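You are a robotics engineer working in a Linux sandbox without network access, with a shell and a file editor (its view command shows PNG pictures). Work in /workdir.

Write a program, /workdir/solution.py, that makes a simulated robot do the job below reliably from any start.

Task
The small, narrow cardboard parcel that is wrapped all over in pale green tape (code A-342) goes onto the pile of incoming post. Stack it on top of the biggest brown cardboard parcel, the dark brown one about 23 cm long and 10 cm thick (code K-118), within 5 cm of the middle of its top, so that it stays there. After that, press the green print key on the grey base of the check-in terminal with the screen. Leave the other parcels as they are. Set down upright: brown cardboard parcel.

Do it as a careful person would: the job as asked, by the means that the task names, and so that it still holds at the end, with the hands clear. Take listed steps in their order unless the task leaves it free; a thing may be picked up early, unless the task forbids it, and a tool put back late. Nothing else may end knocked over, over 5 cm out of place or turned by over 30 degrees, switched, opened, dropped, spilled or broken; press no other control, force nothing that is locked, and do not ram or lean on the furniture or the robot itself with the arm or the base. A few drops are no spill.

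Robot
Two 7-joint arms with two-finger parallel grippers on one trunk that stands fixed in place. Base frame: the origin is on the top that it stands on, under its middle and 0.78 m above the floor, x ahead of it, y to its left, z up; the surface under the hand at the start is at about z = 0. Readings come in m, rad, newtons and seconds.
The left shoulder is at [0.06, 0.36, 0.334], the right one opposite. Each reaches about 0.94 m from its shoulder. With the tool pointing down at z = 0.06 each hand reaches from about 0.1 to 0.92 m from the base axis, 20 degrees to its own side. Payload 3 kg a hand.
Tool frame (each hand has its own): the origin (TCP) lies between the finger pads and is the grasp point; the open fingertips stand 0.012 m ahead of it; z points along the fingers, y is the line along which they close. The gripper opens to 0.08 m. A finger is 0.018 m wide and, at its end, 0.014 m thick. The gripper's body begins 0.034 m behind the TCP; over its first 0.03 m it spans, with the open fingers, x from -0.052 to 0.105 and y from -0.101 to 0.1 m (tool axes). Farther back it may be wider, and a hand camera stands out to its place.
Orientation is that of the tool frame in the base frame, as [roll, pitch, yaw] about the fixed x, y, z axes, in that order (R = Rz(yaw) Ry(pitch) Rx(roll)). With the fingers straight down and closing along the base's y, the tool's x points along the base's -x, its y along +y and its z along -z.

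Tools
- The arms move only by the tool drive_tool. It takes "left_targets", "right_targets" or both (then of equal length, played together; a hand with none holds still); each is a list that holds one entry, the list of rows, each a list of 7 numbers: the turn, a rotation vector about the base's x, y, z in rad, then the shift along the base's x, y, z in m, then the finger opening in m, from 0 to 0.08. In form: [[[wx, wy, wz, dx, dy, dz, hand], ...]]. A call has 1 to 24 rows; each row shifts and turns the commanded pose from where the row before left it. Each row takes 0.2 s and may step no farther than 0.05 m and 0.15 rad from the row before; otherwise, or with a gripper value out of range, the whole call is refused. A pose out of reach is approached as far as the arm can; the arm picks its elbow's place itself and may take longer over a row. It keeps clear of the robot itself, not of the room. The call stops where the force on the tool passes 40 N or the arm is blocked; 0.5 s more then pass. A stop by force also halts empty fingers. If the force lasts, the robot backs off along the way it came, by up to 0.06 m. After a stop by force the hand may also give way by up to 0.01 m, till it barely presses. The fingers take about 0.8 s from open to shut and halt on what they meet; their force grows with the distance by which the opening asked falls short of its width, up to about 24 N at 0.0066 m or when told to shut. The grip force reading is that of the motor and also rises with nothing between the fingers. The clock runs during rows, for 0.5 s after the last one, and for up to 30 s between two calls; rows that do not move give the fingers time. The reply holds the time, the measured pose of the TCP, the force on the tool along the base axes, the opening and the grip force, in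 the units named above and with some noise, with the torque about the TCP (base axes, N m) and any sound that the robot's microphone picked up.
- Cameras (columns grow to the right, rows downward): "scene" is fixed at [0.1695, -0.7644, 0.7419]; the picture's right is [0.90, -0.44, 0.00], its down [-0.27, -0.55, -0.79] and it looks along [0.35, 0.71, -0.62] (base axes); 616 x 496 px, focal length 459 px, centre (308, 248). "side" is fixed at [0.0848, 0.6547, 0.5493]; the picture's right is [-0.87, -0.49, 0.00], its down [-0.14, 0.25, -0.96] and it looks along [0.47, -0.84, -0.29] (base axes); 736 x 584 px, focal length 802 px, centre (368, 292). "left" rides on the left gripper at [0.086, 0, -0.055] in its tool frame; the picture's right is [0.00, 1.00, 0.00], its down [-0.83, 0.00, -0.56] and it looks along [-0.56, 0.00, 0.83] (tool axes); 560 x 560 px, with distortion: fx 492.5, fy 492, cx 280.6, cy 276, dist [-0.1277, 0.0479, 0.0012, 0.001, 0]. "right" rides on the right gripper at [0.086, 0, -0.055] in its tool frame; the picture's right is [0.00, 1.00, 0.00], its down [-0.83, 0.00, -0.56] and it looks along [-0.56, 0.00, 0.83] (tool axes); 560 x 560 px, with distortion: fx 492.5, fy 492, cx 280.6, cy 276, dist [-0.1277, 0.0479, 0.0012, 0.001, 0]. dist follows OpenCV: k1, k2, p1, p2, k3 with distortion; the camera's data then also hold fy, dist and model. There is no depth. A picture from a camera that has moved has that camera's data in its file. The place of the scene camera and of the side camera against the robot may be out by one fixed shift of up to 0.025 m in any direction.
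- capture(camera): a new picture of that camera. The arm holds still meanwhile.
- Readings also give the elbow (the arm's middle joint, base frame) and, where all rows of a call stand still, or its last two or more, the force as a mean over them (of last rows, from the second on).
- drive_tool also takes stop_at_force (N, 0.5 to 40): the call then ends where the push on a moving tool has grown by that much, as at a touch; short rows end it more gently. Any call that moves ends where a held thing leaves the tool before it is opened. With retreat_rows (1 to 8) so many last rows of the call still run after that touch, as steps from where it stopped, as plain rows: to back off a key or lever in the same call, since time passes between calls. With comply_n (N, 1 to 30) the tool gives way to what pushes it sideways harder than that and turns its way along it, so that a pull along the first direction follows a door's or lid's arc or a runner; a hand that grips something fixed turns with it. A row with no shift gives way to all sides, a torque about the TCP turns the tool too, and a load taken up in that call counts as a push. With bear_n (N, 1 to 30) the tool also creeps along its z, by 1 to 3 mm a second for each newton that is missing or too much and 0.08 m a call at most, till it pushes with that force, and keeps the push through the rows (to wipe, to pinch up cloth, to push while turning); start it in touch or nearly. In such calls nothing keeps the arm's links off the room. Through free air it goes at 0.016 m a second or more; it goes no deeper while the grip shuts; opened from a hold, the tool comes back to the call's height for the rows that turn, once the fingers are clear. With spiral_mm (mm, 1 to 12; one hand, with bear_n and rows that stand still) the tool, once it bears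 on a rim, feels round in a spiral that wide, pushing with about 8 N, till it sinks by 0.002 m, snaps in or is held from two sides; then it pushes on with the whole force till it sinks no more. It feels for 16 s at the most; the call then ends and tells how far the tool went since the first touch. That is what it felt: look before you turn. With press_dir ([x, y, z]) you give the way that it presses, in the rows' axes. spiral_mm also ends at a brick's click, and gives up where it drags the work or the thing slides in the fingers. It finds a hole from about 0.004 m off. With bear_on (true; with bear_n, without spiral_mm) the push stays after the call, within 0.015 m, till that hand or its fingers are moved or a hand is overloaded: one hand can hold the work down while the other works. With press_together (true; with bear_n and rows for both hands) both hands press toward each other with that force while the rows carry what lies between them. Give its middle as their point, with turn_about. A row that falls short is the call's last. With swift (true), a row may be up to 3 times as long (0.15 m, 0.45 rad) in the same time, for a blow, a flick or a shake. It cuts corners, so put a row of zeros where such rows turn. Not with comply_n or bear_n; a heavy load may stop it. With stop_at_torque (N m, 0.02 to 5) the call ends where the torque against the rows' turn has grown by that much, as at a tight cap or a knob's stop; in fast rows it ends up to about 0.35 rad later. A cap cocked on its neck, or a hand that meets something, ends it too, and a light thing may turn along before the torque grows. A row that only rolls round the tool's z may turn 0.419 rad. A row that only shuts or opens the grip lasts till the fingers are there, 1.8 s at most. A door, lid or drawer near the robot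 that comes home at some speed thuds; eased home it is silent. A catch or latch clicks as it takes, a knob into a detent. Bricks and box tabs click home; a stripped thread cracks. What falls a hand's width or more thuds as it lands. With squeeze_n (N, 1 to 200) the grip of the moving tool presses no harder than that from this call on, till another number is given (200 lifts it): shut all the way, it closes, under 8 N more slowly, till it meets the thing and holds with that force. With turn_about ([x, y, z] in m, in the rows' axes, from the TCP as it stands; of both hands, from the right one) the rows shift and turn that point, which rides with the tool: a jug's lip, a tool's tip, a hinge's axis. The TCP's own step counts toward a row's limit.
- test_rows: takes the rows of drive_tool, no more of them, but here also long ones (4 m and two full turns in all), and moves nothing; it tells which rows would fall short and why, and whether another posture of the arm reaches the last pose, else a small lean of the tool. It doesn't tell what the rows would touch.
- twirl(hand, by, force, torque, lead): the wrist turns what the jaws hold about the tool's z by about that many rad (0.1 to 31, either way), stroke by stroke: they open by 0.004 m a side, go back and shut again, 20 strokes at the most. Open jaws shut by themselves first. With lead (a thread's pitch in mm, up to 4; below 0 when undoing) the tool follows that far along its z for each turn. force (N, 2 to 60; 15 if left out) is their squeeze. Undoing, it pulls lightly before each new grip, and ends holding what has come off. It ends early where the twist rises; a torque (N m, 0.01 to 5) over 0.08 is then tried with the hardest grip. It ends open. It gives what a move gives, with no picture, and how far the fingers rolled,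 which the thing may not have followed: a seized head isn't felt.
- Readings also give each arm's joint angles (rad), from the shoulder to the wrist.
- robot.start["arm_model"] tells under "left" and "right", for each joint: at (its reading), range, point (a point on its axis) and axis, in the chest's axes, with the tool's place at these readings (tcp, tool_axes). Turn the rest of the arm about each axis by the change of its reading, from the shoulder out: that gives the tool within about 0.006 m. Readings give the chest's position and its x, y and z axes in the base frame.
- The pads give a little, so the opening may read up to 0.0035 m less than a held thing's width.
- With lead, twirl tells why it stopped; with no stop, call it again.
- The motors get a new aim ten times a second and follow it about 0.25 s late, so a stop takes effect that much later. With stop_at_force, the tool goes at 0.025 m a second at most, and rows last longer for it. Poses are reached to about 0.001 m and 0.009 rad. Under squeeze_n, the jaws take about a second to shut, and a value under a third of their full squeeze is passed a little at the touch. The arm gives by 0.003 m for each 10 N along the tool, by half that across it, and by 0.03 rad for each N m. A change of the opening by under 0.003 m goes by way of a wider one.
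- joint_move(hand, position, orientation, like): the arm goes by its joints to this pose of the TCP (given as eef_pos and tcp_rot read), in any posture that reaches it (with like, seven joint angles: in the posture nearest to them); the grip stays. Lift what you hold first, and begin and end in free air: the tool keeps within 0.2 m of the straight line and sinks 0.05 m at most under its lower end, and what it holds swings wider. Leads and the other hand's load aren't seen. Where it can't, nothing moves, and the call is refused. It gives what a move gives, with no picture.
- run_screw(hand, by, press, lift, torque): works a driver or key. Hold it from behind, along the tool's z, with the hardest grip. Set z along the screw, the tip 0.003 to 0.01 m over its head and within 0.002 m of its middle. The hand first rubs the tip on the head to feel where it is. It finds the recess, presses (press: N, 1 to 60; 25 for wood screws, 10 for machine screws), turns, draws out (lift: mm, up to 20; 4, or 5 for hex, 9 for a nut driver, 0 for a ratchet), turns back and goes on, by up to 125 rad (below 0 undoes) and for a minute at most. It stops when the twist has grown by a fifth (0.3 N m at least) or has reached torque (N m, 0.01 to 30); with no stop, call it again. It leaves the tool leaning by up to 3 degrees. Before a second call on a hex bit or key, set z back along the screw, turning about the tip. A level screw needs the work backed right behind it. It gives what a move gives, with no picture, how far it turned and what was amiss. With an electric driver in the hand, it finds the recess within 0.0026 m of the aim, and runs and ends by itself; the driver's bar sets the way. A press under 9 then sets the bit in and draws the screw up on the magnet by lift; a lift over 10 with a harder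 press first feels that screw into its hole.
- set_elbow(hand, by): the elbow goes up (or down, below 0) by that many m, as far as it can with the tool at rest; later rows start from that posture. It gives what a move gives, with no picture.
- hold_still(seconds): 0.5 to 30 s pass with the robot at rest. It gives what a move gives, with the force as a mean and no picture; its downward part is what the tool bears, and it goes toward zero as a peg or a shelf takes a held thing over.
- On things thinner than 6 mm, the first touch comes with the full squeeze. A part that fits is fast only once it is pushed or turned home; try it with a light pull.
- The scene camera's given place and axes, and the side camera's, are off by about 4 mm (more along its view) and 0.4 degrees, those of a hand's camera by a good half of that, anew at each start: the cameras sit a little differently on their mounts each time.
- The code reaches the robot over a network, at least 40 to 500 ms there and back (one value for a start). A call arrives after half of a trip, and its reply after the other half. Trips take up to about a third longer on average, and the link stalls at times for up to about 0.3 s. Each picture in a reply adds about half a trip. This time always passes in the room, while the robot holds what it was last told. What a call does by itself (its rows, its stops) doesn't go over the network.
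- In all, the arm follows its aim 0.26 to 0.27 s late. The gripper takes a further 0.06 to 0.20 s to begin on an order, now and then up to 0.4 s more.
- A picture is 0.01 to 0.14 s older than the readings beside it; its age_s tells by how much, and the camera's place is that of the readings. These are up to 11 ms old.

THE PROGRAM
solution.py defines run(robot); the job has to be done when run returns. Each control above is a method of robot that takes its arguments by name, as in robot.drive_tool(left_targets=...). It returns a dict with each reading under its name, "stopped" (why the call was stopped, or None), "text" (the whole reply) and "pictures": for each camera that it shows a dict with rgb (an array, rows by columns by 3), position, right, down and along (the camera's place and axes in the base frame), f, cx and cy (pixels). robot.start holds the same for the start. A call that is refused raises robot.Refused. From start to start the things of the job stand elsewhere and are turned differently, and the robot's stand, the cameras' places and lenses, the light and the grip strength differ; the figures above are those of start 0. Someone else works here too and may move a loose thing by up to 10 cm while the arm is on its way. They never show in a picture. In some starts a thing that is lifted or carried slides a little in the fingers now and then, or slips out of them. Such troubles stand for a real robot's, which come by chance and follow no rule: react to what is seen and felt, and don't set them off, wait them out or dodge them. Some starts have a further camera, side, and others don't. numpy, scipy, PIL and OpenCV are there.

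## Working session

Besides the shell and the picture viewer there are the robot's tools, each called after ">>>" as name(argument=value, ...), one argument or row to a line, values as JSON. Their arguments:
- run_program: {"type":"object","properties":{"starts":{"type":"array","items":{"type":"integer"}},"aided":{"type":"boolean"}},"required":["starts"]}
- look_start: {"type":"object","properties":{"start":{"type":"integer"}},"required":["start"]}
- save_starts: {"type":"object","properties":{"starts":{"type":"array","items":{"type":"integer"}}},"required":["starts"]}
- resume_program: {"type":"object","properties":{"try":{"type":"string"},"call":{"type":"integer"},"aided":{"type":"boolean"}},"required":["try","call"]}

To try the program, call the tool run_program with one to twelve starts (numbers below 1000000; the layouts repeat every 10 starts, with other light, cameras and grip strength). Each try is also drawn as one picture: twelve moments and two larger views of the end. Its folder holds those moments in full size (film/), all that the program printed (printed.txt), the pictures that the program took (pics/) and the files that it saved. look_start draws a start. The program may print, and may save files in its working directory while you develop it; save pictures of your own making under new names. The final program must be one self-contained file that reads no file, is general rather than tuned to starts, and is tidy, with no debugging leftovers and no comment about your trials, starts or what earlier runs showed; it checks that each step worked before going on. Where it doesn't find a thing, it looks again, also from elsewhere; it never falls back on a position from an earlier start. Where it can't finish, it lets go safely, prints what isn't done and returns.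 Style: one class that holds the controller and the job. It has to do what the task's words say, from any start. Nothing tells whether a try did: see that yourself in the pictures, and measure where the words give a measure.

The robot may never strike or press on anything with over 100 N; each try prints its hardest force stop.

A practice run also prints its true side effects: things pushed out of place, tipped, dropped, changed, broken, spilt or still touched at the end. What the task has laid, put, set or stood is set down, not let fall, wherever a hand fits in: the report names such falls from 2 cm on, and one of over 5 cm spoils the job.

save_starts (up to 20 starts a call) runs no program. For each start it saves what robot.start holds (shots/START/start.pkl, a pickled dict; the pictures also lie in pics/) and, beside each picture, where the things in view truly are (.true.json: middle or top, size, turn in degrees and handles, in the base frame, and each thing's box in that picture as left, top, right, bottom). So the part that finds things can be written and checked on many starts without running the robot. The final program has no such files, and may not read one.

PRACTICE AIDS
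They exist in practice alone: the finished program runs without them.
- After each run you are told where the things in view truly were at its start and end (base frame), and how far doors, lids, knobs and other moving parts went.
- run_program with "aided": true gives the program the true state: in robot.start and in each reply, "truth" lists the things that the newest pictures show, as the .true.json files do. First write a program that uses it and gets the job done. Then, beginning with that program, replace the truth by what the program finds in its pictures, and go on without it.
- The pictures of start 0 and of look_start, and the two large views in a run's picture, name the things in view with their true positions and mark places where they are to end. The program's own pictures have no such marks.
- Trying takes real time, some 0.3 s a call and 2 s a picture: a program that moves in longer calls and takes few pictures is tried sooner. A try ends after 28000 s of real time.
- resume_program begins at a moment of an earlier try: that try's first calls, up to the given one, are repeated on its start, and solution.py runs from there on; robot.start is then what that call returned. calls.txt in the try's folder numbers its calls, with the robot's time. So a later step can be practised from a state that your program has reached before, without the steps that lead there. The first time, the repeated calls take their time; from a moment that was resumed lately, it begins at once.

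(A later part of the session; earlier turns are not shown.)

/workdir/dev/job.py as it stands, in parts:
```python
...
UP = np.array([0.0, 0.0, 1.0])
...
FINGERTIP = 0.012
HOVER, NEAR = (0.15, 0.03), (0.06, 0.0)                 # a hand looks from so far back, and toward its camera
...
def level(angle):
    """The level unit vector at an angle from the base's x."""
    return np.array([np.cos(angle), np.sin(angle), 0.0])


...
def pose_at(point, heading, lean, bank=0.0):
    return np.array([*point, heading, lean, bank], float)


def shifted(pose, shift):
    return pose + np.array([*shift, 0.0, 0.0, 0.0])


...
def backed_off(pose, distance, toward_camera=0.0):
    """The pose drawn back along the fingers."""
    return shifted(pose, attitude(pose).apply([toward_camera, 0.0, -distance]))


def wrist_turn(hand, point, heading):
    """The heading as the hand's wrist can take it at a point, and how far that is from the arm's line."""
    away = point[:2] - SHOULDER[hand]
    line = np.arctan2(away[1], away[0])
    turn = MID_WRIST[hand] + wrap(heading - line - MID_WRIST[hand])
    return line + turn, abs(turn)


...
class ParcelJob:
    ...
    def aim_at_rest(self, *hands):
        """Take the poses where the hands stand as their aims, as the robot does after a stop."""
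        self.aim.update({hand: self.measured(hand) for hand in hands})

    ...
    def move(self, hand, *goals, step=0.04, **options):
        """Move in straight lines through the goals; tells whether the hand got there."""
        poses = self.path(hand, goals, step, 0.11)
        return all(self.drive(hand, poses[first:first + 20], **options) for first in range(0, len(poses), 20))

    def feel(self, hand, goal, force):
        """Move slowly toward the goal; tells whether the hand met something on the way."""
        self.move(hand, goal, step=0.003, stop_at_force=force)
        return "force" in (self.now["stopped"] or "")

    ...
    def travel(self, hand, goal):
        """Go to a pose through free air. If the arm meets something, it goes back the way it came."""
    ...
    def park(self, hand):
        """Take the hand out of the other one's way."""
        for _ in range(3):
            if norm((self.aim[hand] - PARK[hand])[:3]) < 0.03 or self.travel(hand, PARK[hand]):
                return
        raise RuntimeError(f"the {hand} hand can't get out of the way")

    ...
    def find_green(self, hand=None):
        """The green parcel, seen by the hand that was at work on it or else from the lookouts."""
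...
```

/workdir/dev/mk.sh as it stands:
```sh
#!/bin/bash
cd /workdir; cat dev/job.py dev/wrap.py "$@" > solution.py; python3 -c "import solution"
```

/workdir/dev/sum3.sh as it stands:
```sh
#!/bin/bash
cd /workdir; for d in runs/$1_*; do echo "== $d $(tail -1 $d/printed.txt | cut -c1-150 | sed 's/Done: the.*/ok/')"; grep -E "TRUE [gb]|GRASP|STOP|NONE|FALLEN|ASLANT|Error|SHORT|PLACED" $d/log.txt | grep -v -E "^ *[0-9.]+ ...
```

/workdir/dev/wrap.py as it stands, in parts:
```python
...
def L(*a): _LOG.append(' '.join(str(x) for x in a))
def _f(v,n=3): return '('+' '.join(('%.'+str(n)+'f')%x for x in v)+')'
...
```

>>> run_program(
  starts=[2100,2110,2120,2130,2107,2117,2127,2105,2115,2101,2103,2102],
  aided=true,
)

```text
start 2100: the program ran to its end; ended at 168 s after 122 calls; force stops 0; side effects: none; picture: runs/041_start2100/film.png
truly, at the start (base frame, m): cardboard parcel middle [0.32, -0.404, 0.036], turned -75.0 degrees; cardboard parcel middle [0.607, 0.177, 0.196], turned -105.0 degrees; print key middle [0.532, -0.195, 0.049], slid to -0.0 (shut 0.0, open 0.003); large padded mailer middle [0.584, 0.204, 0.122], turned -95.0 degrees; padded mailer middle [0.609, 0.172, 0.118], turned -95.0 degrees
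truly, at the end (base frame, m): cardboard parcel middle [0.605, 0.176, 0.274], turned -105.0 degrees; cardboard parcel middle [0.607, 0.177, 0.196], turned -105.0 degrees; print key middle [0.532, -0.195, 0.049], slid to -0.0 (shut 0.0, open 0.003); large padded mailer middle [0.584, 0.204, 0.122], turned -95.0 degrees; padded mailer middle [0.609, 0.172, 0.118], turned -95.0 degrees; dark mailing bag middle [0.52, 0.256, 0.087], turned -74.0 degrees
truly, parts that move: print key slides from 0 (shut) to 3 (open) mm: -0 at the start, -0 to 3 on the way, -0 at the end; mode dial turns from -40 (shut) to 40 (open) degrees: -40 at the start, -40 to -40 on the way, -40 at the end; undo key slides from 0 (shut) to 3 (open) mm: -0 at the start, -0 to -0 on the way, -0 at the end; terminal power switch turns from -12 (shut) to 12 (open) degrees: 12 at the start, 12 to 12 on the way, 12 at the end; feed key slides from 0 (shut) to 3 (open) mm: -0 at the start, -0 to -0 on the way, -0 at the end; printer lid turns from 0 (shut) to 105 (open) degrees: -0 at the start, -0 to -0 on the way, -0 at the end; parcel scale tare button slides from 0 (shut) to 2 (open) mm: -0 at the start, -0 to -0 on the way, -0 at the end
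Done: the green parcel stands on the brown one and the print key was pressed.

start 2110: the program ran to its end; ended at 180 s after 122 calls; force stops 0; side effects: none; picture: runs/041_start2110/film.png
truly, at the start (base frame, m): cardboard parcel middle [0.32, -0.404, 0.036], turned -75.0 degrees; cardboard parcel middle [0.607, 0.177, 0.196], turned -105.0 degrees; print key middle [0.532, -0.195, 0.049], slid to -0.0 (shut 0.0, open 0.003); large padded mailer middle [0.584, 0.204, 0.122], turned -95.0 degrees; padded mailer middle [0.609, 0.172, 0.118], turned -95.0 degrees; parcel terminal plug middle [0.77, -0.43, 0.16], turned -90.0 degrees; feed key middle [0.555, -0.55, 0.08], slid to -0.0 (shut 0.0, open 0.003); printer lid middle [0.639, -0.52, 0.085], turned to -0.0 degrees (shut 0.0, open 105.0)
truly, at the end (base frame, m): cardboard parcel middle [0.605, 0.174, 0.273], turned -105.0 degrees; cardboard parcel middle [0.607, 0.177, 0.196], turned -105.0 degrees; print key middle [0.532, -0.195, 0.049], slid to -0.0 (shut 0.0, open 0.003); large padded mailer middle [0.584, 0.204, 0.122], turned -95.0 degrees; padded mailer middle [0.609, 0.172, 0.118], turned -95.0 degrees; dark mailing bag middle [0.52, 0.256, 0.087], turned -74.0 degrees
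truly, parts that move: print key slides from 0 (shut) to 3 (open) mm: -0 at the start, -0 to 3 on the way, -0 at the end; feed key slides from 0 (shut) to 3 (open) mm: -0 at the start, -0 to -0 on the way, -0 at the end; printer lid turns from 0 (shut) to 105 (open) degrees: -0 at the start, -0 to -0 on the way, -0 at the end; mode dial turns from -40 (shut) to 40 (open) degrees: -40 at the start, -40 to -40 on the way, -40 at the end; undo key slides from 0 (shut) to 3 (open) mm: -0 at the start, -0 to -0 on the way, -0 at the end; terminal power switch turns from -12 (shut) to 12 (open) degrees: 12 at the start, 12 to 12 on the way, 12 at the end; parcel scale tare button slides from 0 (shut) to 2 (open) mm: -0 at the start, -0 to -0 on the way, -0 at the end
Done: the green parcel stands on the brown one and the print key was pressed.

start 2120: the program ran to its end; ended at 413 s after 244 calls; force stops 0; side effects: none; picture: runs/041_start2120/film.png
truly, at the start (base frame, m): cardboard parcel middle [0.32, -0.404, 0.036], turned -75.0 degrees; cardboard parcel middle [0.607, 0.177, 0.196], turned -105.0 degrees; print key middle [0.532, -0.195, 0.049], slid to -0.0 (shut 0.0, open 0.003); large padded mailer middle [0.584, 0.204, 0.122], turned -95.0 degrees; padded mailer middle [0.609, 0.172, 0.118], turned -95.0 degrees
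truly, at the end (base frame, m): cardboard parcel middle [0.608, 0.171, 0.273], turned 75.0 degrees; cardboard parcel middle [0.607, 0.177, 0.196], turned -105.0 degrees; print key middle [0.532, -0.195, 0.049], slid to -0.0 (shut 0.0, open 0.003); large padded mailer middle [0.584, 0.204, 0.122], turned -95.0 degrees; padded mailer middle [0.609, 0.172, 0.118], turned -95.0 degrees; dark mailing bag middle [0.52, 0.256, 0.087], turned -74.0 degrees
truly, parts that move: print key slides from 0 (shut) to 3 (open) mm: -0 at the start, -0 to 3 on the way, -0 at the end; mode dial turns from -40 (shut) to 40 (open) degrees: -40 at the start, -40 to -40 on the way, -40 at the end; undo key slides from 0 (shut) to 3 (open) mm: -0 at the start, -0 to -0 on the way, -0 at the end; terminal power switch turns from -12 (shut) to 12 (open) degrees: 12 at the start, 12 to 12 on the way, 12 at the end; feed key slides from 0 (shut) to 3 (open) mm: -0 at the start, -0 to -0 on the way, -0 at the end; printer lid turns from 0 (shut) to 105 (open) degrees: -0 at the start, -0 to -0 on the way, -0 at the end; parcel scale tare button slides from 0 (shut) to 2 (open) mm: -0 at the start, -0 to -0 on the way, -0 at the end
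Done: the green parcel stands on the brown one and the print key was pressed.

start 2130: the program ran to its end; ended at 206 s after 146 calls; force stops 1, the hardest at 40 N; side effects: none; picture: runs/041_start2130/film.png
truly, at the start (base frame, m): cardboard parcel middle [0.32, -0.404, 0.036], turned -75.0 degrees; cardboard parcel middle [0.607, 0.177, 0.196], turned -105.0 degrees; print key middle [0.532, -0.195, 0.049], slid to -0.0 (shut 0.0, open 0.003); large padded mailer middle [0.584, 0.204, 0.122], turned -95.0 degrees; padded mailer middle [0.609, 0.172, 0.118], turned -95.0 degrees; dark mailing bag middle [0.52, 0.256, 0.087], turned -74.0 degrees; cardboard parcel middle [0.702, 0.065, 0.056], turned -86.0 degrees; parcel terminal plug middle [0.77, -0.43, 0.16], turned -90.0 degrees; cardboard parcel middle [0.589, 0.256, 0.035], turned -76.0 degrees; mode dial middle [0.548, -0.312, 0.054], turned to -40.0 degrees (shut -40.0, open 40.0); scanner plug middle [0.635, -0.135, 0.069], turned -90.0 degrees; undo key middle [0.532, -0.242, 0.049], slid to -0.0 (shut 0.0, open 0.003); cardboard parcel middle [0.442, 0.268, 0.04], turned -65.0 degrees; printer lid middle [0.639, -0.52, 0.085], turned to -0.0 degrees (shut 0.0, open 105.0)
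truly, at the end (base frame, m): cardboard parcel middle [0.603, 0.175, 0.273], turned -105.0 degrees; cardboard parcel middle [0.607, 0.177, 0.196], turned -105.0 degrees; print key middle [0.532, -0.195, 0.049], slid to -0.0 (shut 0.0, open 0.003); large padded mailer middle [0.584, 0.204, 0.122], turned -95.0 degrees; padded mailer middle [0.609, 0.172, 0.118], turned -95.0 degrees; dark mailing bag middle [0.52, 0.256, 0.087], turned -74.0 degrees
truly, parts that move: print key slides from 0 (shut) to 3 (open) mm: -0 at the start, -0 to 3 on the way, -0 at the end; mode dial turns from -40 (shut) to 40 (open) degrees: -40 at the start, -40 to -40 on the way, -40 at the end; undo key slides from 0 (shut) to 3 (open) mm: -0 at the start, -0 to -0 on the way, -0 at the end; printer lid turns from 0 (shut) to 105 (open) degrees: -0 at the start, -0 to -0 on the way, -0 at the end; terminal power switch turns from -12 (shut) to 12 (open) degrees: 12 at the start, 12 to 12 on the way, 12 at the end; feed key slides from 0 (shut) to 3 (open) mm: -0 at the start, -0 to -0 on the way, -0 at the end; parcel scale tare button slides from 0 (shut) to 2 (open) mm: -0 at the start, -0 to -0 on the way, -0 at the end
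Done: the green parcel stands on the brown one and the print key was pressed.

start 2107: the program ran to its end; ended at 167 s after 94 calls; force stops 0; side effects: none; picture: runs/041_start2107/film.png
truly, at the start (base frame, m): cardboard parcel middle [0.285, -0.417, 0.036], turned 138.0 degrees; cardboard parcel middle [0.607, 0.227, 0.196], turned -105.0 degrees; print key middle [0.532, -0.145, 0.049], slid to -0.0 (shut 0.0, open 0.003); parcel terminal plug middle [0.77, -0.38, 0.16], turned -90.0 degrees; printer lid middle [0.639, -0.47, 0.085], turned to -0.0 degrees (shut 0.0, open 105.0); feed key middle [0.555, -0.5, 0.08], slid to -0.0 (shut 0.0, open 0.003); mode dial middle [0.548, -0.262, 0.054], turned to -40.0 degrees (shut -40.0, open 40.0); large padded mailer middle [0.584, 0.254, 0.122], turned -95.0 degrees
truly, at the end (base frame, m): cardboard parcel middle [0.604, 0.228, 0.274], turned -106.0 degrees; cardboard parcel middle [0.607, 0.227, 0.196], turned -105.0 degrees; print key middle [0.532, -0.145, 0.049], slid to -0.0 (shut 0.0, open 0.003); large padded mailer middle [0.584, 0.254, 0.122], turned -95.0 degrees; padded mailer middle [0.609, 0.222, 0.118], turned -95.0 degrees; dark mailing bag middle [0.52, 0.306, 0.087], turned -74.0 degrees
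truly, parts that move: print key slides from 0 (shut) to 3 (open) mm: -0 at the start, -0 to 3 on the way, -0 at the end; printer lid turns from 0 (shut) to 105 (open) degrees: -0 at the start, -0 to -0 on the way, -0 at the end; feed key slides from 0 (shut) to 3 (open) mm: -0 at the start, -0 to -0 on the way, -0 at the end; mode dial turns from -40 (shut) to 40 (open) degrees: -40 at the start, -40 to -40 on the way, -40 at the end; undo key slides from 0 (shut) to 3 (open) mm: -0 at the start, -0 to -0 on the way, -0 at the end; terminal power switch turns from -12 (shut) to 12 (open) degrees: 12 at the start, 12 to 12 on the way, 12 at the end; parcel scale tare button slides from 0 (shut) to 2 (open) mm: -0 at the start, -0 to -0 on the way, -0 at the end
Done: the green parcel stands on the brown one and the print key was pressed.

start 2117: the program ran to its end; ended at 161 s after 88 calls; force stops 0; side effects: none; picture: runs/041_start2117/film.png
truly, at the start (base frame, m): cardboard parcel middle [0.285, -0.417, 0.036], turned 138.0 degrees; cardboard parcel middle [0.607, 0.227, 0.196], turned -105.0 degrees; print key middle [0.532, -0.145, 0.049], slid to -0.0 (shut 0.0, open 0.003); large padded mailer middle [0.584, 0.254, 0.122], turned -95.0 degrees; padded mailer middle [0.609, 0.222, 0.118], turned -95.0 degrees; parcel terminal plug middle [0.77, -0.38, 0.16], turned -90.0 degrees; feed key middle [0.555, -0.5, 0.08], slid to -0.0 (shut 0.0, open 0.003); printer lid middle [0.639, -0.47, 0.085], turned to -0.0 degrees (shut 0.0, open 105.0); mode dial middle [0.548, -0.262, 0.054], turned to -40.0 degrees (shut -40.0, open 40.0); cardboard parcel middle [0.702, 0.115, 0.056], turned -86.0 degrees; label printer middle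 [0.61, -0.47, 0.039], turned -90.0 degrees; dark mailing bag middle [0.52, 0.306, 0.087], turned -74.0 degrees; undo key middle [0.532, -0.192, 0.049], slid to -0.0 (shut 0.0, open 0.003); scanner plug middle [0.635, -0.085, 0.069], turned -90.0 degrees
truly, at the end (base frame, m): cardboard parcel middle [0.605, 0.223, 0.273], turned -105.0 degrees; cardboard parcel middle [0.607, 0.227, 0.196], turned -105.0 degrees; print key middle [0.532, -0.145, 0.049], slid to -0.0 (shut 0.0, open 0.003); large padded mailer middle [0.584, 0.254, 0.122], turned -95.0 degrees; padded mailer middle [0.609, 0.222, 0.118], turned -95.0 degrees; dark mailing bag middle [0.52, 0.306, 0.087], turned -74.0 degrees
truly, parts that move: print key slides from 0 (shut) to 3 (open) mm: -0 at the start, -0 to 3 on the way, -0 at the end; feed key slides from 0 (shut) to 3 (open) mm: -0 at the start, -0 to -0 on the way, -0 at the end; printer lid turns from 0 (shut) to 105 (open) degrees: -0 at the start, -0 to -0 on the way, -0 at the end; mode dial turns from -40 (shut) to 40 (open) degrees: -40 at the start, -40 to -40 on the way, -40 at the end; undo key slides from 0 (shut) to 3 (open) mm: -0 at the start, -0 to -0 on the way, -0 at the end; terminal power switch turns from -12 (shut) to 12 (open) degrees: 12 at the start, 12 to 12 on the way, 12 at the end; parcel scale tare button slides from 0 (shut) to 2 (open) mm: -0 at the start, -0 to -0 on the way, -0 at the end
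Done: the green parcel stands on the brown one and the print key was pressed.

start 2127: the program ran to its end; ended at 198 s after 114 calls; force stops 0; side effects: none; picture: runs/041_start2127/film.png
truly, at the start (base frame, m): cardboard parcel middle [0.285, -0.417, 0.036], turned 138.0 degrees; cardboard parcel middle [0.607, 0.227, 0.196], turned -105.0 degrees; print key middle [0.532, -0.145, 0.049], slid to -0.0 (shut 0.0, open 0.003); feed key middle [0.555, -0.5, 0.08], slid to -0.0 (shut 0.0, open 0.003); printer lid middle [0.639, -0.47, 0.085], turned to -0.0 degrees (shut 0.0, open 105.0); parcel terminal plug middle [0.77, -0.38, 0.16], turned -90.0 degrees; mode dial middle [0.548, -0.262, 0.054], turned to -40.0 degrees (shut -40.0, open 40.0); label printer middle [0.61, -0.47, 0.039], turned -90.0 degrees
truly, at the end (base frame, m): cardboard parcel middle [0.603, 0.223, 0.273], turned -105.0 degrees; cardboard parcel middle [0.607, 0.227, 0.196], turned -105.0 degrees; print key middle [0.532, -0.145, 0.049], slid to -0.0 (shut 0.0, open 0.003); large padded mailer middle [0.584, 0.254, 0.122], turned -95.0 degrees; padded mailer middle [0.609, 0.222, 0.118], turned -95.0 degrees; dark mailing bag middle [0.52, 0.306, 0.087], turned -74.0 degrees; rubber stamp middle [0.31, -0.91, 0.129], turned -80.0 degrees
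truly, parts that move: print key slides from 0 (shut) to 3 (open) mm: -0 at the start, -0 to 3 on the way, -0 at the end; feed key slides from 0 (shut) to 3 (open) mm: -0 at the start, -0 to -0 on the way, -0 at the end; printer lid turns from 0 (shut) to 105 (open) degrees: -0 at the start, -0 to -0 on the way, -0 at the end; mode dial turns from -40 (shut) to 40 (open) degrees: -40 at the start, -40 to -40 on the way, -40 at the end; undo key slides from 0 (shut) to 3 (open) mm: -0 at the start, -0 to -0 on the way, -0 at the end; terminal power switch turns from -12 (shut) to 12 (open) degrees: 12 at the start, 12 to 12 on the way, 12 at the end
Done: the green parcel stands on the brown one and the print key was pressed.

start 2105: the program ran to its end; ended at 159 s after 88 calls; force stops 0; side effects: none; picture: runs/041_start2105/film.png
truly, at the start (base frame, m): cardboard parcel middle [0.313, -0.379, 0.036], turned -157.0 degrees; cardboard parcel middle [0.607, 0.227, 0.196], turned -105.0 degrees; print key middle [0.532, -0.145, 0.049], slid to -0.0 (shut 0.0, open 0.003); parcel terminal plug middle [0.77, -0.38, 0.16], turned -90.0 degrees; large padded mailer middle [0.584, 0.254, 0.122], turned -95.0 degrees; printer lid middle [0.639, -0.47, 0.085], turned to -0.0 degrees (shut 0.0, open 105.0); mode dial middle [0.548, -0.262, 0.054], turned to -40.0 degrees (shut -40.0, open 40.0); padded mailer middle [0.609, 0.222, 0.118], turned -95.0 degrees; feed key middle [0.555, -0.5, 0.08], slid to -0.0 (shut 0.0, open 0.003); undo key middle [0.532, -0.192, 0.049], slid to -0.0 (shut 0.0, open 0.003); label printer middle [0.61, -0.47, 0.039], turned -90.0 degrees
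truly, at the end (base frame, m): cardboard parcel middle [0.605, 0.226, 0.274], turned -106.0 degrees; cardboard parcel middle [0.607, 0.227, 0.196], turned -105.0 degrees; print key middle [0.532, -0.145, 0.049], slid to -0.0 (shut 0.0, open 0.003); large padded mailer middle [0.584, 0.254, 0.122], turned -95.0 degrees; padded mailer middle [0.609, 0.222, 0.118], turned -95.0 degrees; dark mailing bag middle [0.52, 0.306, 0.087], turned -74.0 degrees; rubber stamp middle [0.31, -0.91, 0.129], turned -80.0 degrees
truly, parts that move: print key slides from 0 (shut) to 3 (open) mm: -0 at the start, -0 to 3 on the way, -0 at the end; printer lid turns from 0 (shut) to 105 (open) degrees: -0 at the start, -0 to -0 on the way, -0 at the end; mode dial turns from -40 (shut) to 40 (open) degrees: -40 at the start, -40 to -40 on the way, -40 at the end; feed key slides from 0 (shut) to 3 (open) mm: -0 at the start, -0 to -0 on the way, -0 at the end; undo key slides from 0 (shut) to 3 (open) mm: -0 at the start, -0 to -0 on the way, -0 at the end; terminal power switch turns from -12 (shut) to 12 (open) degrees: 12 at the start, 12 to 12 on the way, 12 at the end; parcel scale tare button slides from 0 (shut) to 2 (open) mm: -0 at the start, -0 to -0 on the way, -0 at the end
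Done: the green parcel stands on the brown one and the print key was pressed.

start 2115: the program ran to its end; ended at 150 s after 100 calls; force stops 0; side effects: none; picture: runs/041_start2115/film.png
truly, at the start (base frame, m): cardboard parcel middle [0.313, -0.379, 0.036], turned -157.0 degrees; cardboard parcel middle [0.607, 0.227, 0.196], turned -105.0 degrees; print key middle [0.532, -0.145, 0.049], slid to -0.0 (shut 0.0, open 0.003); large padded mailer middle [0.584, 0.254, 0.122], turned -95.0 degrees; padded mailer middle [0.609, 0.222, 0.118], turned -95.0 degrees; parcel terminal plug middle [0.77, -0.38, 0.16], turned -90.0 degrees; feed key middle [0.555, -0.5, 0.08], slid to -0.0 (shut 0.0, open 0.003); dark mailing bag middle [0.52, 0.306, 0.087], turned -74.0 degrees; printer lid middle [0.639, -0.47, 0.085], turned to -0.0 degrees (shut 0.0, open 105.0); cardboard parcel middle [0.702, 0.115, 0.056], turned -86.0 degrees; scanner plug middle [0.635, -0.085, 0.069], turned -90.0 degrees; terminal power switch middle [0.536, -0.08, 0.048], turned to 12.0 degrees (shut -12.0, open 12.0); label printer plug middle [0.77, -0.62, 0.16], turned -90.0 degrees; label printer middle [0.61, -0.47, 0.039], turned -90.0 degrees; mode dial middle [0.548, -0.262, 0.054], turned to -40.0 degrees (shut -40.0, open 40.0); cardboard parcel middle [0.589, 0.306, 0.035], turned -76.0 degrees
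truly, at the end (base frame, m): cardboard parcel middle [0.603, 0.224, 0.273], turned -106.0 degrees; cardboard parcel middle [0.607, 0.227, 0.196], turned -105.0 degrees; print key middle [0.532, -0.145, 0.049], slid to -0.0 (shut 0.0, open 0.003); large padded mailer middle [0.584, 0.254, 0.122], turned -95.0 degrees; padded mailer middle [0.609, 0.222, 0.118], turned -95.0 degrees; dark mailing bag middle [0.52, 0.306, 0.087], turned -74.0 degrees
truly, parts that move: print key slides from 0 (shut) to 3 (open) mm: -0 at the start, -0 to 3 on the way, -0 at the end; feed key slides from 0 (shut) to 3 (open) mm: -0 at the start, -0 to -0 on the way, -0 at the end; printer lid turns from 0 (shut) to 105 (open) degrees: -0 at the start, -0 to -0 on the way, -0 at the end; terminal power switch turns from -12 (shut) to 12 (open) degrees: 12 at the start, 12 to 12 on the way, 12 at the end; mode dial turns from -40 (shut) to 40 (open) degrees: -40 at the start, -40 to -40 on the way, -40 at the end; undo key slides from 0 (shut) to 3 (open) mm: -0 at the start, -0 to -0 on the way, -0 at the end; parcel scale tare button slides from 0 (shut) to 2 (open) mm: -0 at the start, -0 to -0 on the way, -0 at the end
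Done: the green parcel stands on the brown one and the print key was pressed.

start 2101: the program ran to its end; ended at 155 s after 112 calls; force stops 2, the hardest at 40 N; side effects: none; picture: runs/041_start2101/film.png
truly, at the start (base frame, m): cardboard parcel middle [0.234, -0.271, 0.036], turned -159.0 degrees; cardboard parcel middle [0.607, 0.227, 0.196], turned -105.0 degrees; print key middle [0.532, -0.145, 0.049], slid to -0.0 (shut 0.0, open 0.003); parcel terminal plug middle [0.77, -0.38, 0.16], turned -90.0 degrees; mode dial middle [0.548, -0.262, 0.054], turned to -40.0 degrees (shut -40.0, open 40.0); large padded mailer middle [0.584, 0.254, 0.122], turned -95.0 degrees; padded mailer middle [0.609, 0.222, 0.118], turned -95.0 degrees; undo key middle [0.532, -0.192, 0.049], slid to -0.0 (shut 0.0, open 0.003); printer lid middle [0.639, -0.47, 0.085], turned to -0.0 degrees (shut 0.0, open 105.0); feed key middle [0.555, -0.5, 0.08], slid to -0.0 (shut 0.0, open 0.003); scanner plug middle [0.635, -0.085, 0.069], turned -90.0 degrees; label printer middle [0.61, -0.47, 0.039], turned -90.0 degrees
truly, at the end (base frame, m): cardboard parcel middle [0.604, 0.226, 0.274], turned -106.0 degrees; cardboard parcel middle [0.607, 0.227, 0.196], turned -105.0 degrees; print key middle [0.532, -0.145, 0.049], slid to -0.0 (shut 0.0, open 0.003); large padded mailer middle [0.584, 0.254, 0.122], turned -95.0 degrees; padded mailer middle [0.609, 0.222, 0.118], turned -95.0 degrees; dark mailing bag middle [0.52, 0.306, 0.087], turned -74.0 degrees
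truly, parts that move: print key slides from 0 (shut) to 3 (open) mm: -0 at the start, -0 to 3 on the way, -0 at the end; mode dial turns from -40 (shut) to 40 (open) degrees: -40 at the start, -40 to -40 on the way, -40 at the end; undo key slides from 0 (shut) to 3 (open) mm: -0 at the start, -0 to -0 on the way, -0 at the end; printer lid turns from 0 (shut) to 105 (open) degrees: -0 at the start, -0 to -0 on the way, -0 at the end; feed key slides from 0 (shut) to 3 (open) mm: -0 at the start, -0 to -0 on the way, -0 at the end; terminal power switch turns from -12 (shut) to 12 (open) degrees: 12 at the start, 12 to 12 on the way, 12 at the end
Done: the green parcel stands on the brown one and the print key was pressed.

start 2103: the program ran to its end; ended at 135 s after 79 calls; force stops 2, the hardest at 40 N; side effects: none; picture: runs/041_start2103/film.png
truly, at the start (base frame, m): cardboard parcel middle [0.327, -0.303, 0.036], turned -102.0 degrees; cardboard parcel middle [0.607, 0.227, 0.196], turned -105.0 degrees; print key middle [0.532, -0.145, 0.049], slid to -0.0 (shut 0.0, open 0.003); large padded mailer middle [0.584, 0.254, 0.122], turned -95.0 degrees; padded mailer middle [0.609, 0.222, 0.118], turned -95.0 degrees; dark mailing bag middle [0.52, 0.306, 0.087], turned -74.0 degrees; terminal power switch middle [0.536, -0.08, 0.048], turned to 12.0 degrees (shut -12.0, open 12.0); parcel terminal plug middle [0.77, -0.38, 0.16], turned -90.0 degrees; scanner plug middle [0.635, -0.085, 0.069], turned -90.0 degrees; cardboard parcel middle [0.702, 0.115, 0.056], turned -86.0 degrees
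truly, at the end (base frame, m): cardboard parcel middle [0.604, 0.223, 0.273], turned -105.0 degrees; cardboard parcel middle [0.607, 0.227, 0.196], turned -105.0 degrees; print key middle [0.532, -0.145, 0.049], slid to -0.0 (shut 0.0, open 0.003); large padded mailer middle [0.584, 0.254, 0.122], turned -95.0 degrees; padded mailer middle [0.609, 0.222, 0.118], turned -95.0 degrees; dark mailing bag middle [0.52, 0.306, 0.087], turned -74.0 degrees
truly, parts that move: print key slides from 0 (shut) to 3 (open) mm: -0 at the start, -0 to 3 on the way, -0 at the end; terminal power switch turns from -12 (shut) to 12 (open) degrees: 12 at the start, 12 to 12 on the way, 12 at the end; mode dial turns from -40 (shut) to 40 (open) degrees: -40 at the start, -40 to -40 on the way, -40 at the end; undo key slides from 0 (shut) to 3 (open) mm: -0 at the start, -0 to -0 on the way, -0 at the end; feed key slides from 0 (shut) to 3 (open) mm: -0 at the start, -0 to -0 on the way, -0 at the end; printer lid turns from 0 (shut) to 105 (open) degrees: -0 at the start, -0 to -0 on the way, -0 at the end; parcel scale tare button slides from 0 (shut) to 2 (open) mm: -0 at the start, -0 to -0 on the way, -0 at the end
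Done: the green parcel stands on the brown one and the print key was pressed.

start 2102: the program ran to its end; ended at 128 s after 80 calls; force stops 0; side effects: none; picture: runs/041_start2102/film.png
truly, at the start (base frame, m): cardboard parcel middle [0.26, -0.291, 0.036], turned 102.0 degrees; cardboard parcel middle [0.607, 0.227, 0.196], turned -105.0 degrees; print key middle [0.532, -0.145, 0.049], slid to -0.0 (shut 0.0, open 0.003); large padded mailer middle [0.584, 0.254, 0.122], turned -95.0 degrees; padded mailer middle [0.609, 0.222, 0.118], turned -95.0 degrees; dark mailing bag middle [0.52, 0.306, 0.087], turned -74.0 degrees; mode dial middle [0.548, -0.262, 0.054], turned to -40.0 degrees (shut -40.0, open 40.0); parcel terminal plug middle [0.77, -0.38, 0.16], turned -90.0 degrees; cardboard parcel middle [0.702, 0.115, 0.056], turned -86.0 degrees; feed key middle [0.555, -0.5, 0.08], slid to -0.0 (shut 0.0, open 0.003); undo key middle [0.532, -0.192, 0.049], slid to -0.0 (shut 0.0, open 0.003); printer lid middle [0.639, -0.47, 0.085], turned to -0.0 degrees (shut 0.0, open 105.0); cardboard parcel middle [0.589, 0.306, 0.035], turned -76.0 degrees; cardboard parcel middle [0.702, 0.355, 0.056], turned -98.0 degrees; label printer middle [0.61, -0.47, 0.039], turned -90.0 degrees; cardboard parcel middle [0.442, 0.317, 0.04], turned -65.0 degrees
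truly, at the end (base frame, m): cardboard parcel middle [0.601, 0.224, 0.273], turned -105.0 degrees; cardboard parcel middle [0.607, 0.227, 0.196], turned -105.0 degrees; print key middle [0.532, -0.145, 0.049], slid to -0.0 (shut 0.0, open 0.003); large padded mailer middle [0.584, 0.254, 0.122], turned -95.0 degrees; padded mailer middle [0.609, 0.222, 0.118], turned -95.0 degrees; dark mailing bag middle [0.52, 0.306, 0.087], turned -74.0 degrees
truly, parts that move: print key slides from 0 (shut) to 3 (open) mm: -0 at the start, -0 to 3 on the way, -0 at the end; mode dial turns from -40 (shut) to 40 (open) degrees: -40 at the start, -40 to -40 on the way, -40 at the end; feed key slides from 0 (shut) to 3 (open) mm: -0 at the start, -0 to -0 on the way, -0 at the end; undo key slides from 0 (shut) to 3 (open) mm: -0 at the start, -0 to -0 on the way, -0 at the end; printer lid turns from 0 (shut) to 105 (open) degrees: -0 at the start, -0 to -0 on the way, -0 at the end; terminal power switch turns from -12 (shut) to 12 (open) degrees: 12 at the start, 12 to 12 on the way, 12 at the end; parcel scale tare button slides from 0 (shut) to 2 (open) mm: -0 at the start, -0 to -0 on the way, -0 at the end
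Done: the green parcel stands on the brown one and the print key was pressed.
```

```bash
cd /workdir; cp dev/job_v5.py solution.py; n=$(ls runs | tail -1 | cut -d_ -f1); bash dev/sum3.sh $n | grep -v -E "SHORT of \([0-9. -]{12,14}0.0[67]"
```

```text
== runs/041_start2100 ok
 PLACED (0.354 -0.477 0.070) 15 for (0.355 -0.486 0.000)
 GRASP(drag) (0.35 -0.47 0.07 -1.30 0.50 0.00) {'left', 11.52}
 54.6 draw_clear l 13 (0.350 -0.472 0.086) w 0.0798 F (0.5 -0.8 0.5) q (1.1 1.3 0.3 0.7 -0.4 0.6 0.0) STOP  9 (left hand): force
 TRUE g [0.34, -0.397, 0.036] -74.0 0
 GRASP {'right', 0.25, -0.3, 0.0, 0.0, 4.65}
 TRUE g [0.319, -0.24, 0.036] -76.0 0
 GRASP {'left', 0.25, 0.0, 0.0, 1.0, 0.42}
 TRUE g [0.605, 0.176, 0.274] -105.0 3
== runs/041_start2101 ok
 PLACED (0.239 -0.326 0.070) 112 for (0.239 -0.327 0.000)
 GRASP(drag) (0.24 -0.32 0.07 -2.77 0.00 0.00) {'left', 10.43}
 74.4 draw_clear l 13 (0.237 -0.322 0.083) w 0.0800 F (-0.6 0.4 0.6) q (1.0 0.9 0.4 1.5 -0.4 0.9 -1.2) STOP  11 (left hand): force
 78.9 draw_clear l 20 (0.284 -0.276 0.083) w 0.0800 F (1.0 0.8 1.4) q (0.8 0.8 0.4 1.7 -0.4 0.8 -1.3) STOP  20 (left hand): the force on the tool pass
 SHORT of (0.294 -0.265 0.083 -2.767 0.002 -0.001) at (0.284 -0.276 0.083 -2.765 0.002 -0.003) 
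 TRUE g [0.284, -0.28, 0.036] -159.0 0
 GRASP {'left', -1.21, 0.0, 0.0, 1.0, 0.01}
 TRUE g [0.604, 0.226, 0.274] -106.0 3
== runs/041_start2102 ok
 PLACED (0.229 -0.355 0.071) 13 for (0.228 -0.350 0.000)
 GRASP {'left', -2.91, 0.0, 0.0, 1.0, 1.11}
 TRUE g [0.601, 0.224, 0.273] -105.0 3
== runs/041_start2103 ok
 PLACED (0.322 -0.352 0.071) 168 for (0.319 -0.380 0.000)
 GRASP {'left', -0.19, 0.0, 0.0, 1.0, 0.31}
 TRUE g [0.604, 0.223, 0.273] -105.0 3
== runs/041_start2105 ok
 PLACED (0.331 -0.347 0.071) 114 for (0.223 -0.401 0.000)
 GRASP {'left', -1.15, 0.0, 0.0, 1.0, 0.02}
 TRUE g [0.605, 0.226, 0.274] -106.0 3
== runs/041_start2107 ok
 PLACED (0.212 -0.431 0.071) 50 for (0.193 -0.434 0.000)
 GRASP {'left', -2.28, 0.3, -0.05, 0.0, 6.8}
 TRUE g [0.316, -0.246, 0.036] 139.0 0
 GRASP {'left', -2.26, 0.0, 0.0, 1.0, 0.32}
 TRUE g [0.604, 0.228, 0.274] -106.0 3
== runs/041_start2110 ok
 PLACED (0.352 -0.483 0.070) 14 for (0.357 -0.495 0.000)
 GRASP(drag) (0.35 -0.47 0.07 -1.29 0.50 0.00) {'left', 11.52}
 58.9 draw_clear l 13 (0.348 -0.475 0.086) w 0.0797 F (-0.3 -0.4 1.4) q (1.1 1.4 0.4 0.7 -0.4 0.6 0.1) STOP  10 (left hand): force
 TRUE g [0.339, -0.401, 0.036] -75.0 0
 GRASP {'right', 0.21, -0.5, 0.0, 0.0, 5.25}
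 TRUE g [0.321, -0.24, 0.036] -78.0 0
 GRASP {'left', 0.22, 0.0, 0.0, 1.0, 0.42}
 TRUE g [0.605, 0.174, 0.273] -105.0 3
== runs/041_start2115 ok
 PLACED (0.252 -0.408 0.070) 107 for (0.257 -0.412 0.000)
 GRASP {'left', -1.26, 0.3, 0.03, 0.0, 4.92}
 TRUE g [0.325, -0.253, 0.036] -163.0 0
 GRASP {'left', -1.27, 0.0, 0.0, 1.0, 0.03}
 TRUE g [0.603, 0.224, 0.273] -106.0 3
== runs/041_start2117 ok
 PLACED (0.234 -0.442 0.071) 48 for (0.233 -0.440 0.000)
 GRASP {'left', -2.3, 0.0, -0.05, 0.0, 5.92}
 TRUE g [0.317, -0.243, 0.036] 138.0 0
 GRASP {'left', -2.28, 0.0, 0.0, 1.0, 0.33}
 TRUE g [0.605, 0.223, 0.273] -105.0 3
== runs/041_start2120 ok
 PLACED (0.274 -0.470 0.070) 14 for (0.270 -0.463 0.000)
 GRASP(drag) (0.32 -0.45 0.07 -1.30 0.30 0.00) {'left', 11.81}
 78.4 draw_clear l 13 (0.316 -0.444 0.085) w 0.0801 F (0.0 -0.1 1.5) q (1.1 1.2 0.3 0.9 -0.4 0.8 0.1) STOP  11 (left hand): force
 TRUE g [0.288, -0.389, 0.036] -73.0 0
 GRASP {'left', -2.84, 0.0, 0.0, 1.0, 0.47}
 110.6 put_on_pile SLIP
 GRASP {'left', -2.82, 0.0, 0.0, 1.0, 0.46}
 135.9 put_on_pile SLIP
 GRASP {'left', -2.8, 0.0, 0.0, 1.0, 0.46}
 TRUE g [0.305, -0.457, 0.036] -71.0 0
 GRASP {'right', 0.35, -0.3, 0.03, 0.0, 7.03}
 188.6 put_on_desk SLIP
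 TRUE g [0.32, -0.445, 0.036] -68.0 0
 GRASP {'right', 0.39, -0.3, 0.0, 0.0, 5.55}
 221.8 pick r 19 (0.329 -0.435 0.085) w 0.0797 F (-0.3 0.7 0.6) q (-0.1 -0.1 -0.1 2.9 -0.4 0.6 -0.3) STOP  9 (right hand): force
 SHORT of (0.319 -0.440 0.054 0.392 -0.300 0.000) at (0.329 -0.435 0.085 0.392 -0.301 0.002) 
 GRASP {'right', 0.39, -0.3, 0.03, 0.0, 5.74}
 253.8 pick r 19 (0.350 -0.423 0.086) w 0.0796 F (0.0 -0.4 1.1) q (-0.1 -0.0 -0.1 2.9 -0.3 0.6 -0.3) STOP  10 (right hand): force
 SHORT of (0.342 -0.427 0.054 0.391 -0.300 0.000) at (0.350 -0.423 0.086 0.393 -0.297 0.000) 
 GRASP {'right', 3.53, 0.3, 0.0, 0.0, 6.62}
 TRUE g [0.31, -0.243, 0.036] -67.0 0
 GRASP {'left', -2.73, 0.0, 0.0, 1.0, 0.47}
 TRUE g [0.608, 0.171, 0.273] 75.0 3
== runs/041_start2127 ok
 PLACED (0.211 -0.436 0.071) 46 for (0.209 -0.438 0.000)
 GRASP {'left', -2.34, 0.3, -0.05, 0.0, 6.82}
 TRUE g [0.314, -0.247, 0.036] 135.0 0
 GRASP {'left', -2.33, 0.0, 0.0, 1.0, 0.35}
 TRUE g [0.603, 0.223, 0.273] -105.0 3
== runs/041_start2130 ok
 PLACED (0.291 -0.484 0.070) 12 for (0.290 -0.483 0.000)
 GRASP(drag) (0.29 -0.47 0.07 -1.32 0.50 0.00) {'left', 11.51}
 71.3 draw_clear l 13 (0.292 -0.471 0.086) w 0.0798 F (0.4 0.5 1.2) q (1.1 1.2 0.3 1.0 -0.5 0.5 0.2) STOP  10 (left hand): force
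 TRUE g [0.299, -0.401, 0.036] -76.0 0
 GRASP {'right', 0.22, -0.3, 0.0, 0.0, 5.05}
 105.3 put_on_desk r 10 (0.320 -0.238 0.085) w 0.0564 F (0.8 0.4 0.3) q (0.2 -0.0 0.2 2.9 0.1 0.6 0.1) STOP  10 (right hand): the force on the tool pa
 TRUE g [0.315, -0.268, 0.036] -75.0 0
 GRASP {'left', 0.26, 0.0, 0.0, 1.0, 0.43}
 133.5 put_on_pile SLIP
 GRASP {'left', 0.28, 0.0, 0.0, 1.0, 0.44}
 TRUE g [0.603, 0.175, 0.273] -105.0 3
```

```bash
cd /workdir; cat > dev/dragy.py <<'E'
# experiment: sideways drags with the fingertips at several distances behind the middle line
class Dev2(Dev):
    def work(s):
        p=s.find_green(); s.park('right'); home=p.top.copy(); out=[]
        for k,(trail,lean,step) in enumerate([(0,0,.006)]*4+[(.018,0,.006)]*4+[(0,.3,.006)]*2+[(.018,.3,.006)]*2):
            side=level(p.yaw+np.pi/2); side=side*(1 if (side@(np.array([.31,-.29,0])-p.top))>0 else -1)
            h=min((wrist_turn('left',p.top,p.yaw+a) for a in (np.pi/2,-np.pi/2)),key=lambda x:x[1])[0]
            pose=backed_off(pose_at(p.top-trail*side,h,lean),FINGERTIP)
            s.travel('left',backed_off(pose,*HOVER)); s.move('left',shifted(pose,.025*UP)); s.feel('left',shifted(pose,-.012*UP),4.)
            here=s.aim['left']; s.move('left',*[here]*6,shifted(here,.08*side),step=step,bear_n=8.,press_dir=[0,0,-1]); n=s.now
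            r='trail %.3f lean %.1f dir %.0f F %s dz %.1f %s'%(trail,lean,np.degrees(np.arctan2(side[1],side[0])),_f(n['left_wrist_force'],1),1e3*(n['left_eef_pos'][2]-here[2]),(n['stopped'] or '')[:60])
            s.move('left',shifted(s.aim['left'],.025*UP),step=.005); s.aim_at_rest('left'); s.move('left',backed_off(s.aim['left'],*HOVER))
            s.last_place=p.top; q=s.find_green('left'); L('EXP',r,'moved %.0f'%(1e3*(q.top-p.top)@side),_f(q.top)); p=q
Dev=Dev2
E
bash dev/mk.sh dev/dragy.py
```

```text
(no output)
```

>>> run_program(
  starts=[2103,2101],
  aided=true,
)

```text
start 2103: the program ran to its end; ended at 176 s after 89 calls; force stops 1, the hardest at 40 N; side effects: box green tape tipped; picture: runs/042_start2103/film.png
truly, at the start (base frame, m): cardboard parcel middle [0.327, -0.303, 0.036], turned -102.0 degrees; cardboard parcel middle [0.607, 0.227, 0.196], turned -105.0 degrees; print key middle [0.532, -0.145, 0.049], slid to -0.0 (shut 0.0, open 0.003); large padded mailer middle [0.584, 0.254, 0.122], turned -95.0 degrees; padded mailer middle [0.609, 0.222, 0.118], turned -95.0 degrees; dark mailing bag middle [0.52, 0.306, 0.087], turned -74.0 degrees; terminal power switch middle [0.536, -0.08, 0.048], turned to 12.0 degrees (shut -12.0, open 12.0); parcel terminal plug middle [0.77, -0.38, 0.16], turned -90.0 degrees; scanner plug middle [0.635, -0.085, 0.069], turned -90.0 degrees; cardboard parcel middle [0.702, 0.115, 0.056], turned -86.0 degrees
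truly, at the end (base frame, m): cardboard parcel middle [0.344, -0.236, 0.034], turned -100.0 degrees; cardboard parcel middle [0.607, 0.227, 0.196], turned -105.0 degrees; print key middle [0.532, -0.145, 0.049], slid to -0.0 (shut 0.0, open 0.003); undo key middle [0.532, -0.192, 0.049], slid to -0.0 (shut 0.0, open 0.003); terminal power switch middle [0.536, -0.08, 0.048], turned to 12.0 degrees (shut -12.0, open 12.0); mode dial middle [0.548, -0.262, 0.054], turned to -40.0 degrees (shut -40.0, open 40.0); scanner cord middle [0.33, 0.025, 0.01]; scanner plug middle [0.635, -0.085, 0.069], turned -90.0 degrees; feed key middle [0.555, -0.5, 0.08], slid to -0.0 (shut 0.0, open 0.003); label printer middle [0.61, -0.47, 0.039], turned -90.0 degrees; printer lid middle [0.639, -0.47, 0.085], turned to -0.0 degrees (shut 0.0, open 105.0)
truly, parts that move: print key slides from 0 (shut) to 3 (open) mm: -0 at the start, -0 to -0 on the way, -0 at the end; terminal power switch turns from -12 (shut) to 12 (open) degrees: 12 at the start, 12 to 12 on the way, 12 at the end; mode dial turns from -40 (shut) to 40 (open) degrees: -40 at the start, -40 to -40 on the way, -40 at the end; undo key slides from 0 (shut) to 3 (open) mm: -0 at the start, -0 to -0 on the way, -0 at the end; feed key slides from 0 (shut) to 3 (open) mm: -0 at the start, -0 to -0 on the way, -0 at the end; printer lid turns from 0 (shut) to 105 (open) degrees: -0 at the start, -0 to -0 on the way, -0 at the end; parcel scale tare button slides from 0 (shut) to 2 (open) mm: -0 at the start, -0 to -0 on the way, -0 at the end
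Done: the green parcel stands on the brown one and the print key was pressed.

start 2101: the program ran to its end; ended at 214 s after 96 calls; force stops 0; side effects: box green tape tipped; picture: runs/042_start2101/film.png
truly, at the start (base frame, m): cardboard parcel middle [0.234, -0.271, 0.036], turned -159.0 degrees; cardboard parcel middle [0.607, 0.227, 0.196], turned -105.0 degrees; print key middle [0.532, -0.145, 0.049], slid to -0.0 (shut 0.0, open 0.003); parcel terminal plug middle [0.77, -0.38, 0.16], turned -90.0 degrees; mode dial middle [0.548, -0.262, 0.054], turned to -40.0 degrees (shut -40.0, open 40.0); large padded mailer middle [0.584, 0.254, 0.122], turned -95.0 degrees; padded mailer middle [0.609, 0.222, 0.118], turned -95.0 degrees; undo key middle [0.532, -0.192, 0.049], slid to -0.0 (shut 0.0, open 0.003); printer lid middle [0.639, -0.47, 0.085], turned to -0.0 degrees (shut 0.0, open 105.0); feed key middle [0.555, -0.5, 0.08], slid to -0.0 (shut 0.0, open 0.003); scanner plug middle [0.635, -0.085, 0.069], turned -90.0 degrees; label printer middle [0.61, -0.47, 0.039], turned -90.0 degrees
truly, at the end (base frame, m): cardboard parcel middle [0.282, -0.367, 0.034], turned 156.0 degrees; cardboard parcel middle [0.607, 0.227, 0.196], turned -105.0 degrees; print key middle [0.532, -0.145, 0.049], slid to -0.0 (shut 0.0, open 0.003); mode dial middle [0.548, -0.262, 0.054], turned to -40.0 degrees (shut -40.0, open 40.0); parcel scale middle [0.345, -0.64, 0.19], turned -90.0 degrees; feed key middle [0.555, -0.5, 0.08], slid to -0.0 (shut 0.0, open 0.003); undo key middle [0.532, -0.192, 0.049], slid to -0.0 (shut 0.0, open 0.003); label printer middle [0.61, -0.47, 0.039], turned -90.0 degrees; parcel scale tare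 button middle [0.226, -0.7, 0.064], slid to -0.0 (shut 0.0, open 0.002); printer lid middle [0.639, -0.47, 0.085], turned to -0.0 degrees (shut 0.0, open 105.0); terminal power switch middle [0.536, -0.08, 0.048], turned to 12.0 degrees (shut -12.0, open 12.0); scanner cord middle [0.33, 0.025, 0.01]; scanner plug middle [0.635, -0.085, 0.069], turned -90.0 degrees
truly, parts that move: print key slides from 0 (shut) to 3 (open) mm: -0 at the start, -0 to -0 on the way, -0 at the end; mode dial turns from -40 (shut) to 40 (open) degrees: -40 at the start, -40 to -40 on the way, -40 at the end; undo key slides from 0 (shut) to 3 (open) mm: -0 at the start, -0 to -0 on the way, -0 at the end; printer lid turns from 0 (shut) to 105 (open) degrees: -0 at the start, -0 to -0 on the way, -0 at the end; feed key slides from 0 (shut) to 3 (open) mm: -0 at the start, -0 to -0 on the way, -0 at the end; terminal power switch turns from -12 (shut) to 12 (open) degrees: 12 at the start, 12 to 12 on the way, 12 at the end; parcel scale tare button slides from 0 (shut) to 2 (open) mm: -0 at the start, -0 to -0 on the way, -0 at the end
Done: the green parcel stands on the brown one and the print key was pressed.
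```

```bash
cd /workdir; cp dev/job_v5.py solution.py; n=$(ls runs | tail -1 | cut -d_ -f1); grep -h -E "EXP|Error" runs/${n}_*/log.txt
```

```text
EXP trail 0.000 lean 0.0 dir 21 F (0.1 -0.4 -0.4) dz -4.7  moved -3 (0.264 -0.361 0.070)
EXP trail 0.000 lean 0.0 dir 17 F (-0.2 0.5 7.6) dz -0.1  moved 81 (0.343 -0.341 0.070)
EXP trail 0.000 lean 0.0 dir -162 F (-0.9 0.0 0.0) dz -3.4  moved 4 (0.339 -0.341 0.070)
EXP trail 0.000 lean 0.0 dir -162 F (0.8 0.9 7.1) dz 0.1  moved 77 (0.266 -0.365 0.071)
EXP trail 0.018 lean 0.0 dir 19 F (-0.3 -2.2 8.0) dz -0.2  moved 78 (0.342 -0.343 0.071)
EXP trail 0.018 lean 0.0 dir -162 F (0.2 0.8 8.0) dz -0.3  moved 79 (0.267 -0.368 0.071)
EXP trail 0.018 lean 0.0 dir 19 F (-1.1 -3.2 7.6) dz -0.1  moved 77 (0.340 -0.346 0.070)
EXP trail 0.018 lean 0.0 dir -162 F (-0.4 0.3 8.5) dz -0.1  moved 79 (0.265 -0.370 0.071)
EXP trail 0.000 lean 0.3 dir 19 F (1.1 0.4 0.6) dz -2.1  moved 71 (0.333 -0.348 0.065)
EXP trail 0.000 lean 0.3 dir -160 F (3.1 1.6 7.2) dz -0.1  moved 55 (0.281 -0.368 0.064)
EXP trail 0.018 lean 0.3 dir 19 F (-1.7 0.7 8.5) dz -2.2  moved 77 (0.354 -0.342 0.065)
EXP trail 0.018 lean 0.3 dir -163 F (4.5 -1.5 8.3) dz 0.0  moved 74 (0.284 -0.366 0.064)
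EXP trail 0.000 lean 0.0 dir 79 F (1.1 0.6 1.6) dz -1.4  moved 2 (0.328 -0.298 0.070)
EXP trail 0.000 lean 0.0 dir 79 F (0.6 0.0 0.3) dz -3.7  moved -4 (0.329 -0.303 0.070)
EXP trail 0.000 lean 0.0 dir 80 F (-0.2 -2.6 7.1) dz 0.0  moved 78 (0.340 -0.225 0.070)
EXP trail 0.000 lean 0.0 dir -102 F (-0.3 3.2 9.1) dz -0.3  moved 76 (0.325 -0.300 0.071)
EXP trail 0.018 lean 0.0 dir 77 F (0.0 -3.5 8.2) dz -0.2  moved 79 (0.342 -0.223 0.071)
EXP trail 0.018 lean 0.0 dir -103 F (0.9 2.3 7.4) dz 0.0  moved 79 (0.326 -0.301 0.070)
EXP trail 0.018 lean 0.0 dir 77 F (-1.2 -3.4 8.1) dz 0.2  moved 79 (0.343 -0.224 0.071)
EXP trail 0.018 lean 0.0 dir -103 F (-0.7 0.0 -0.3) dz 0.1 stopped in row 8 (left hand): the force on the tool passed i moved 2 (0.344 -0.226 0.070)
EXP trail 0.000 lean 0.3 dir -103 F (1.8 3.1 9.6) dz -0.2  moved 81 (0.328 -0.305 0.070)
EXP trail 0.000 lean 0.3 dir 78 F (0.2 0.0 0.5) dz -1.8  moved 74 (0.342 -0.233 0.065)
EXP trail 0.018 lean 0.3 dir -101 F (2.0 2.3 9.3) dz 0.1  moved 78 (0.327 -0.310 0.065)
EXP trail 0.018 lean 0.3 dir 79 F (-0.3 -1.4 6.8) dz 0.0  moved 77 (0.343 -0.235 0.065)
```

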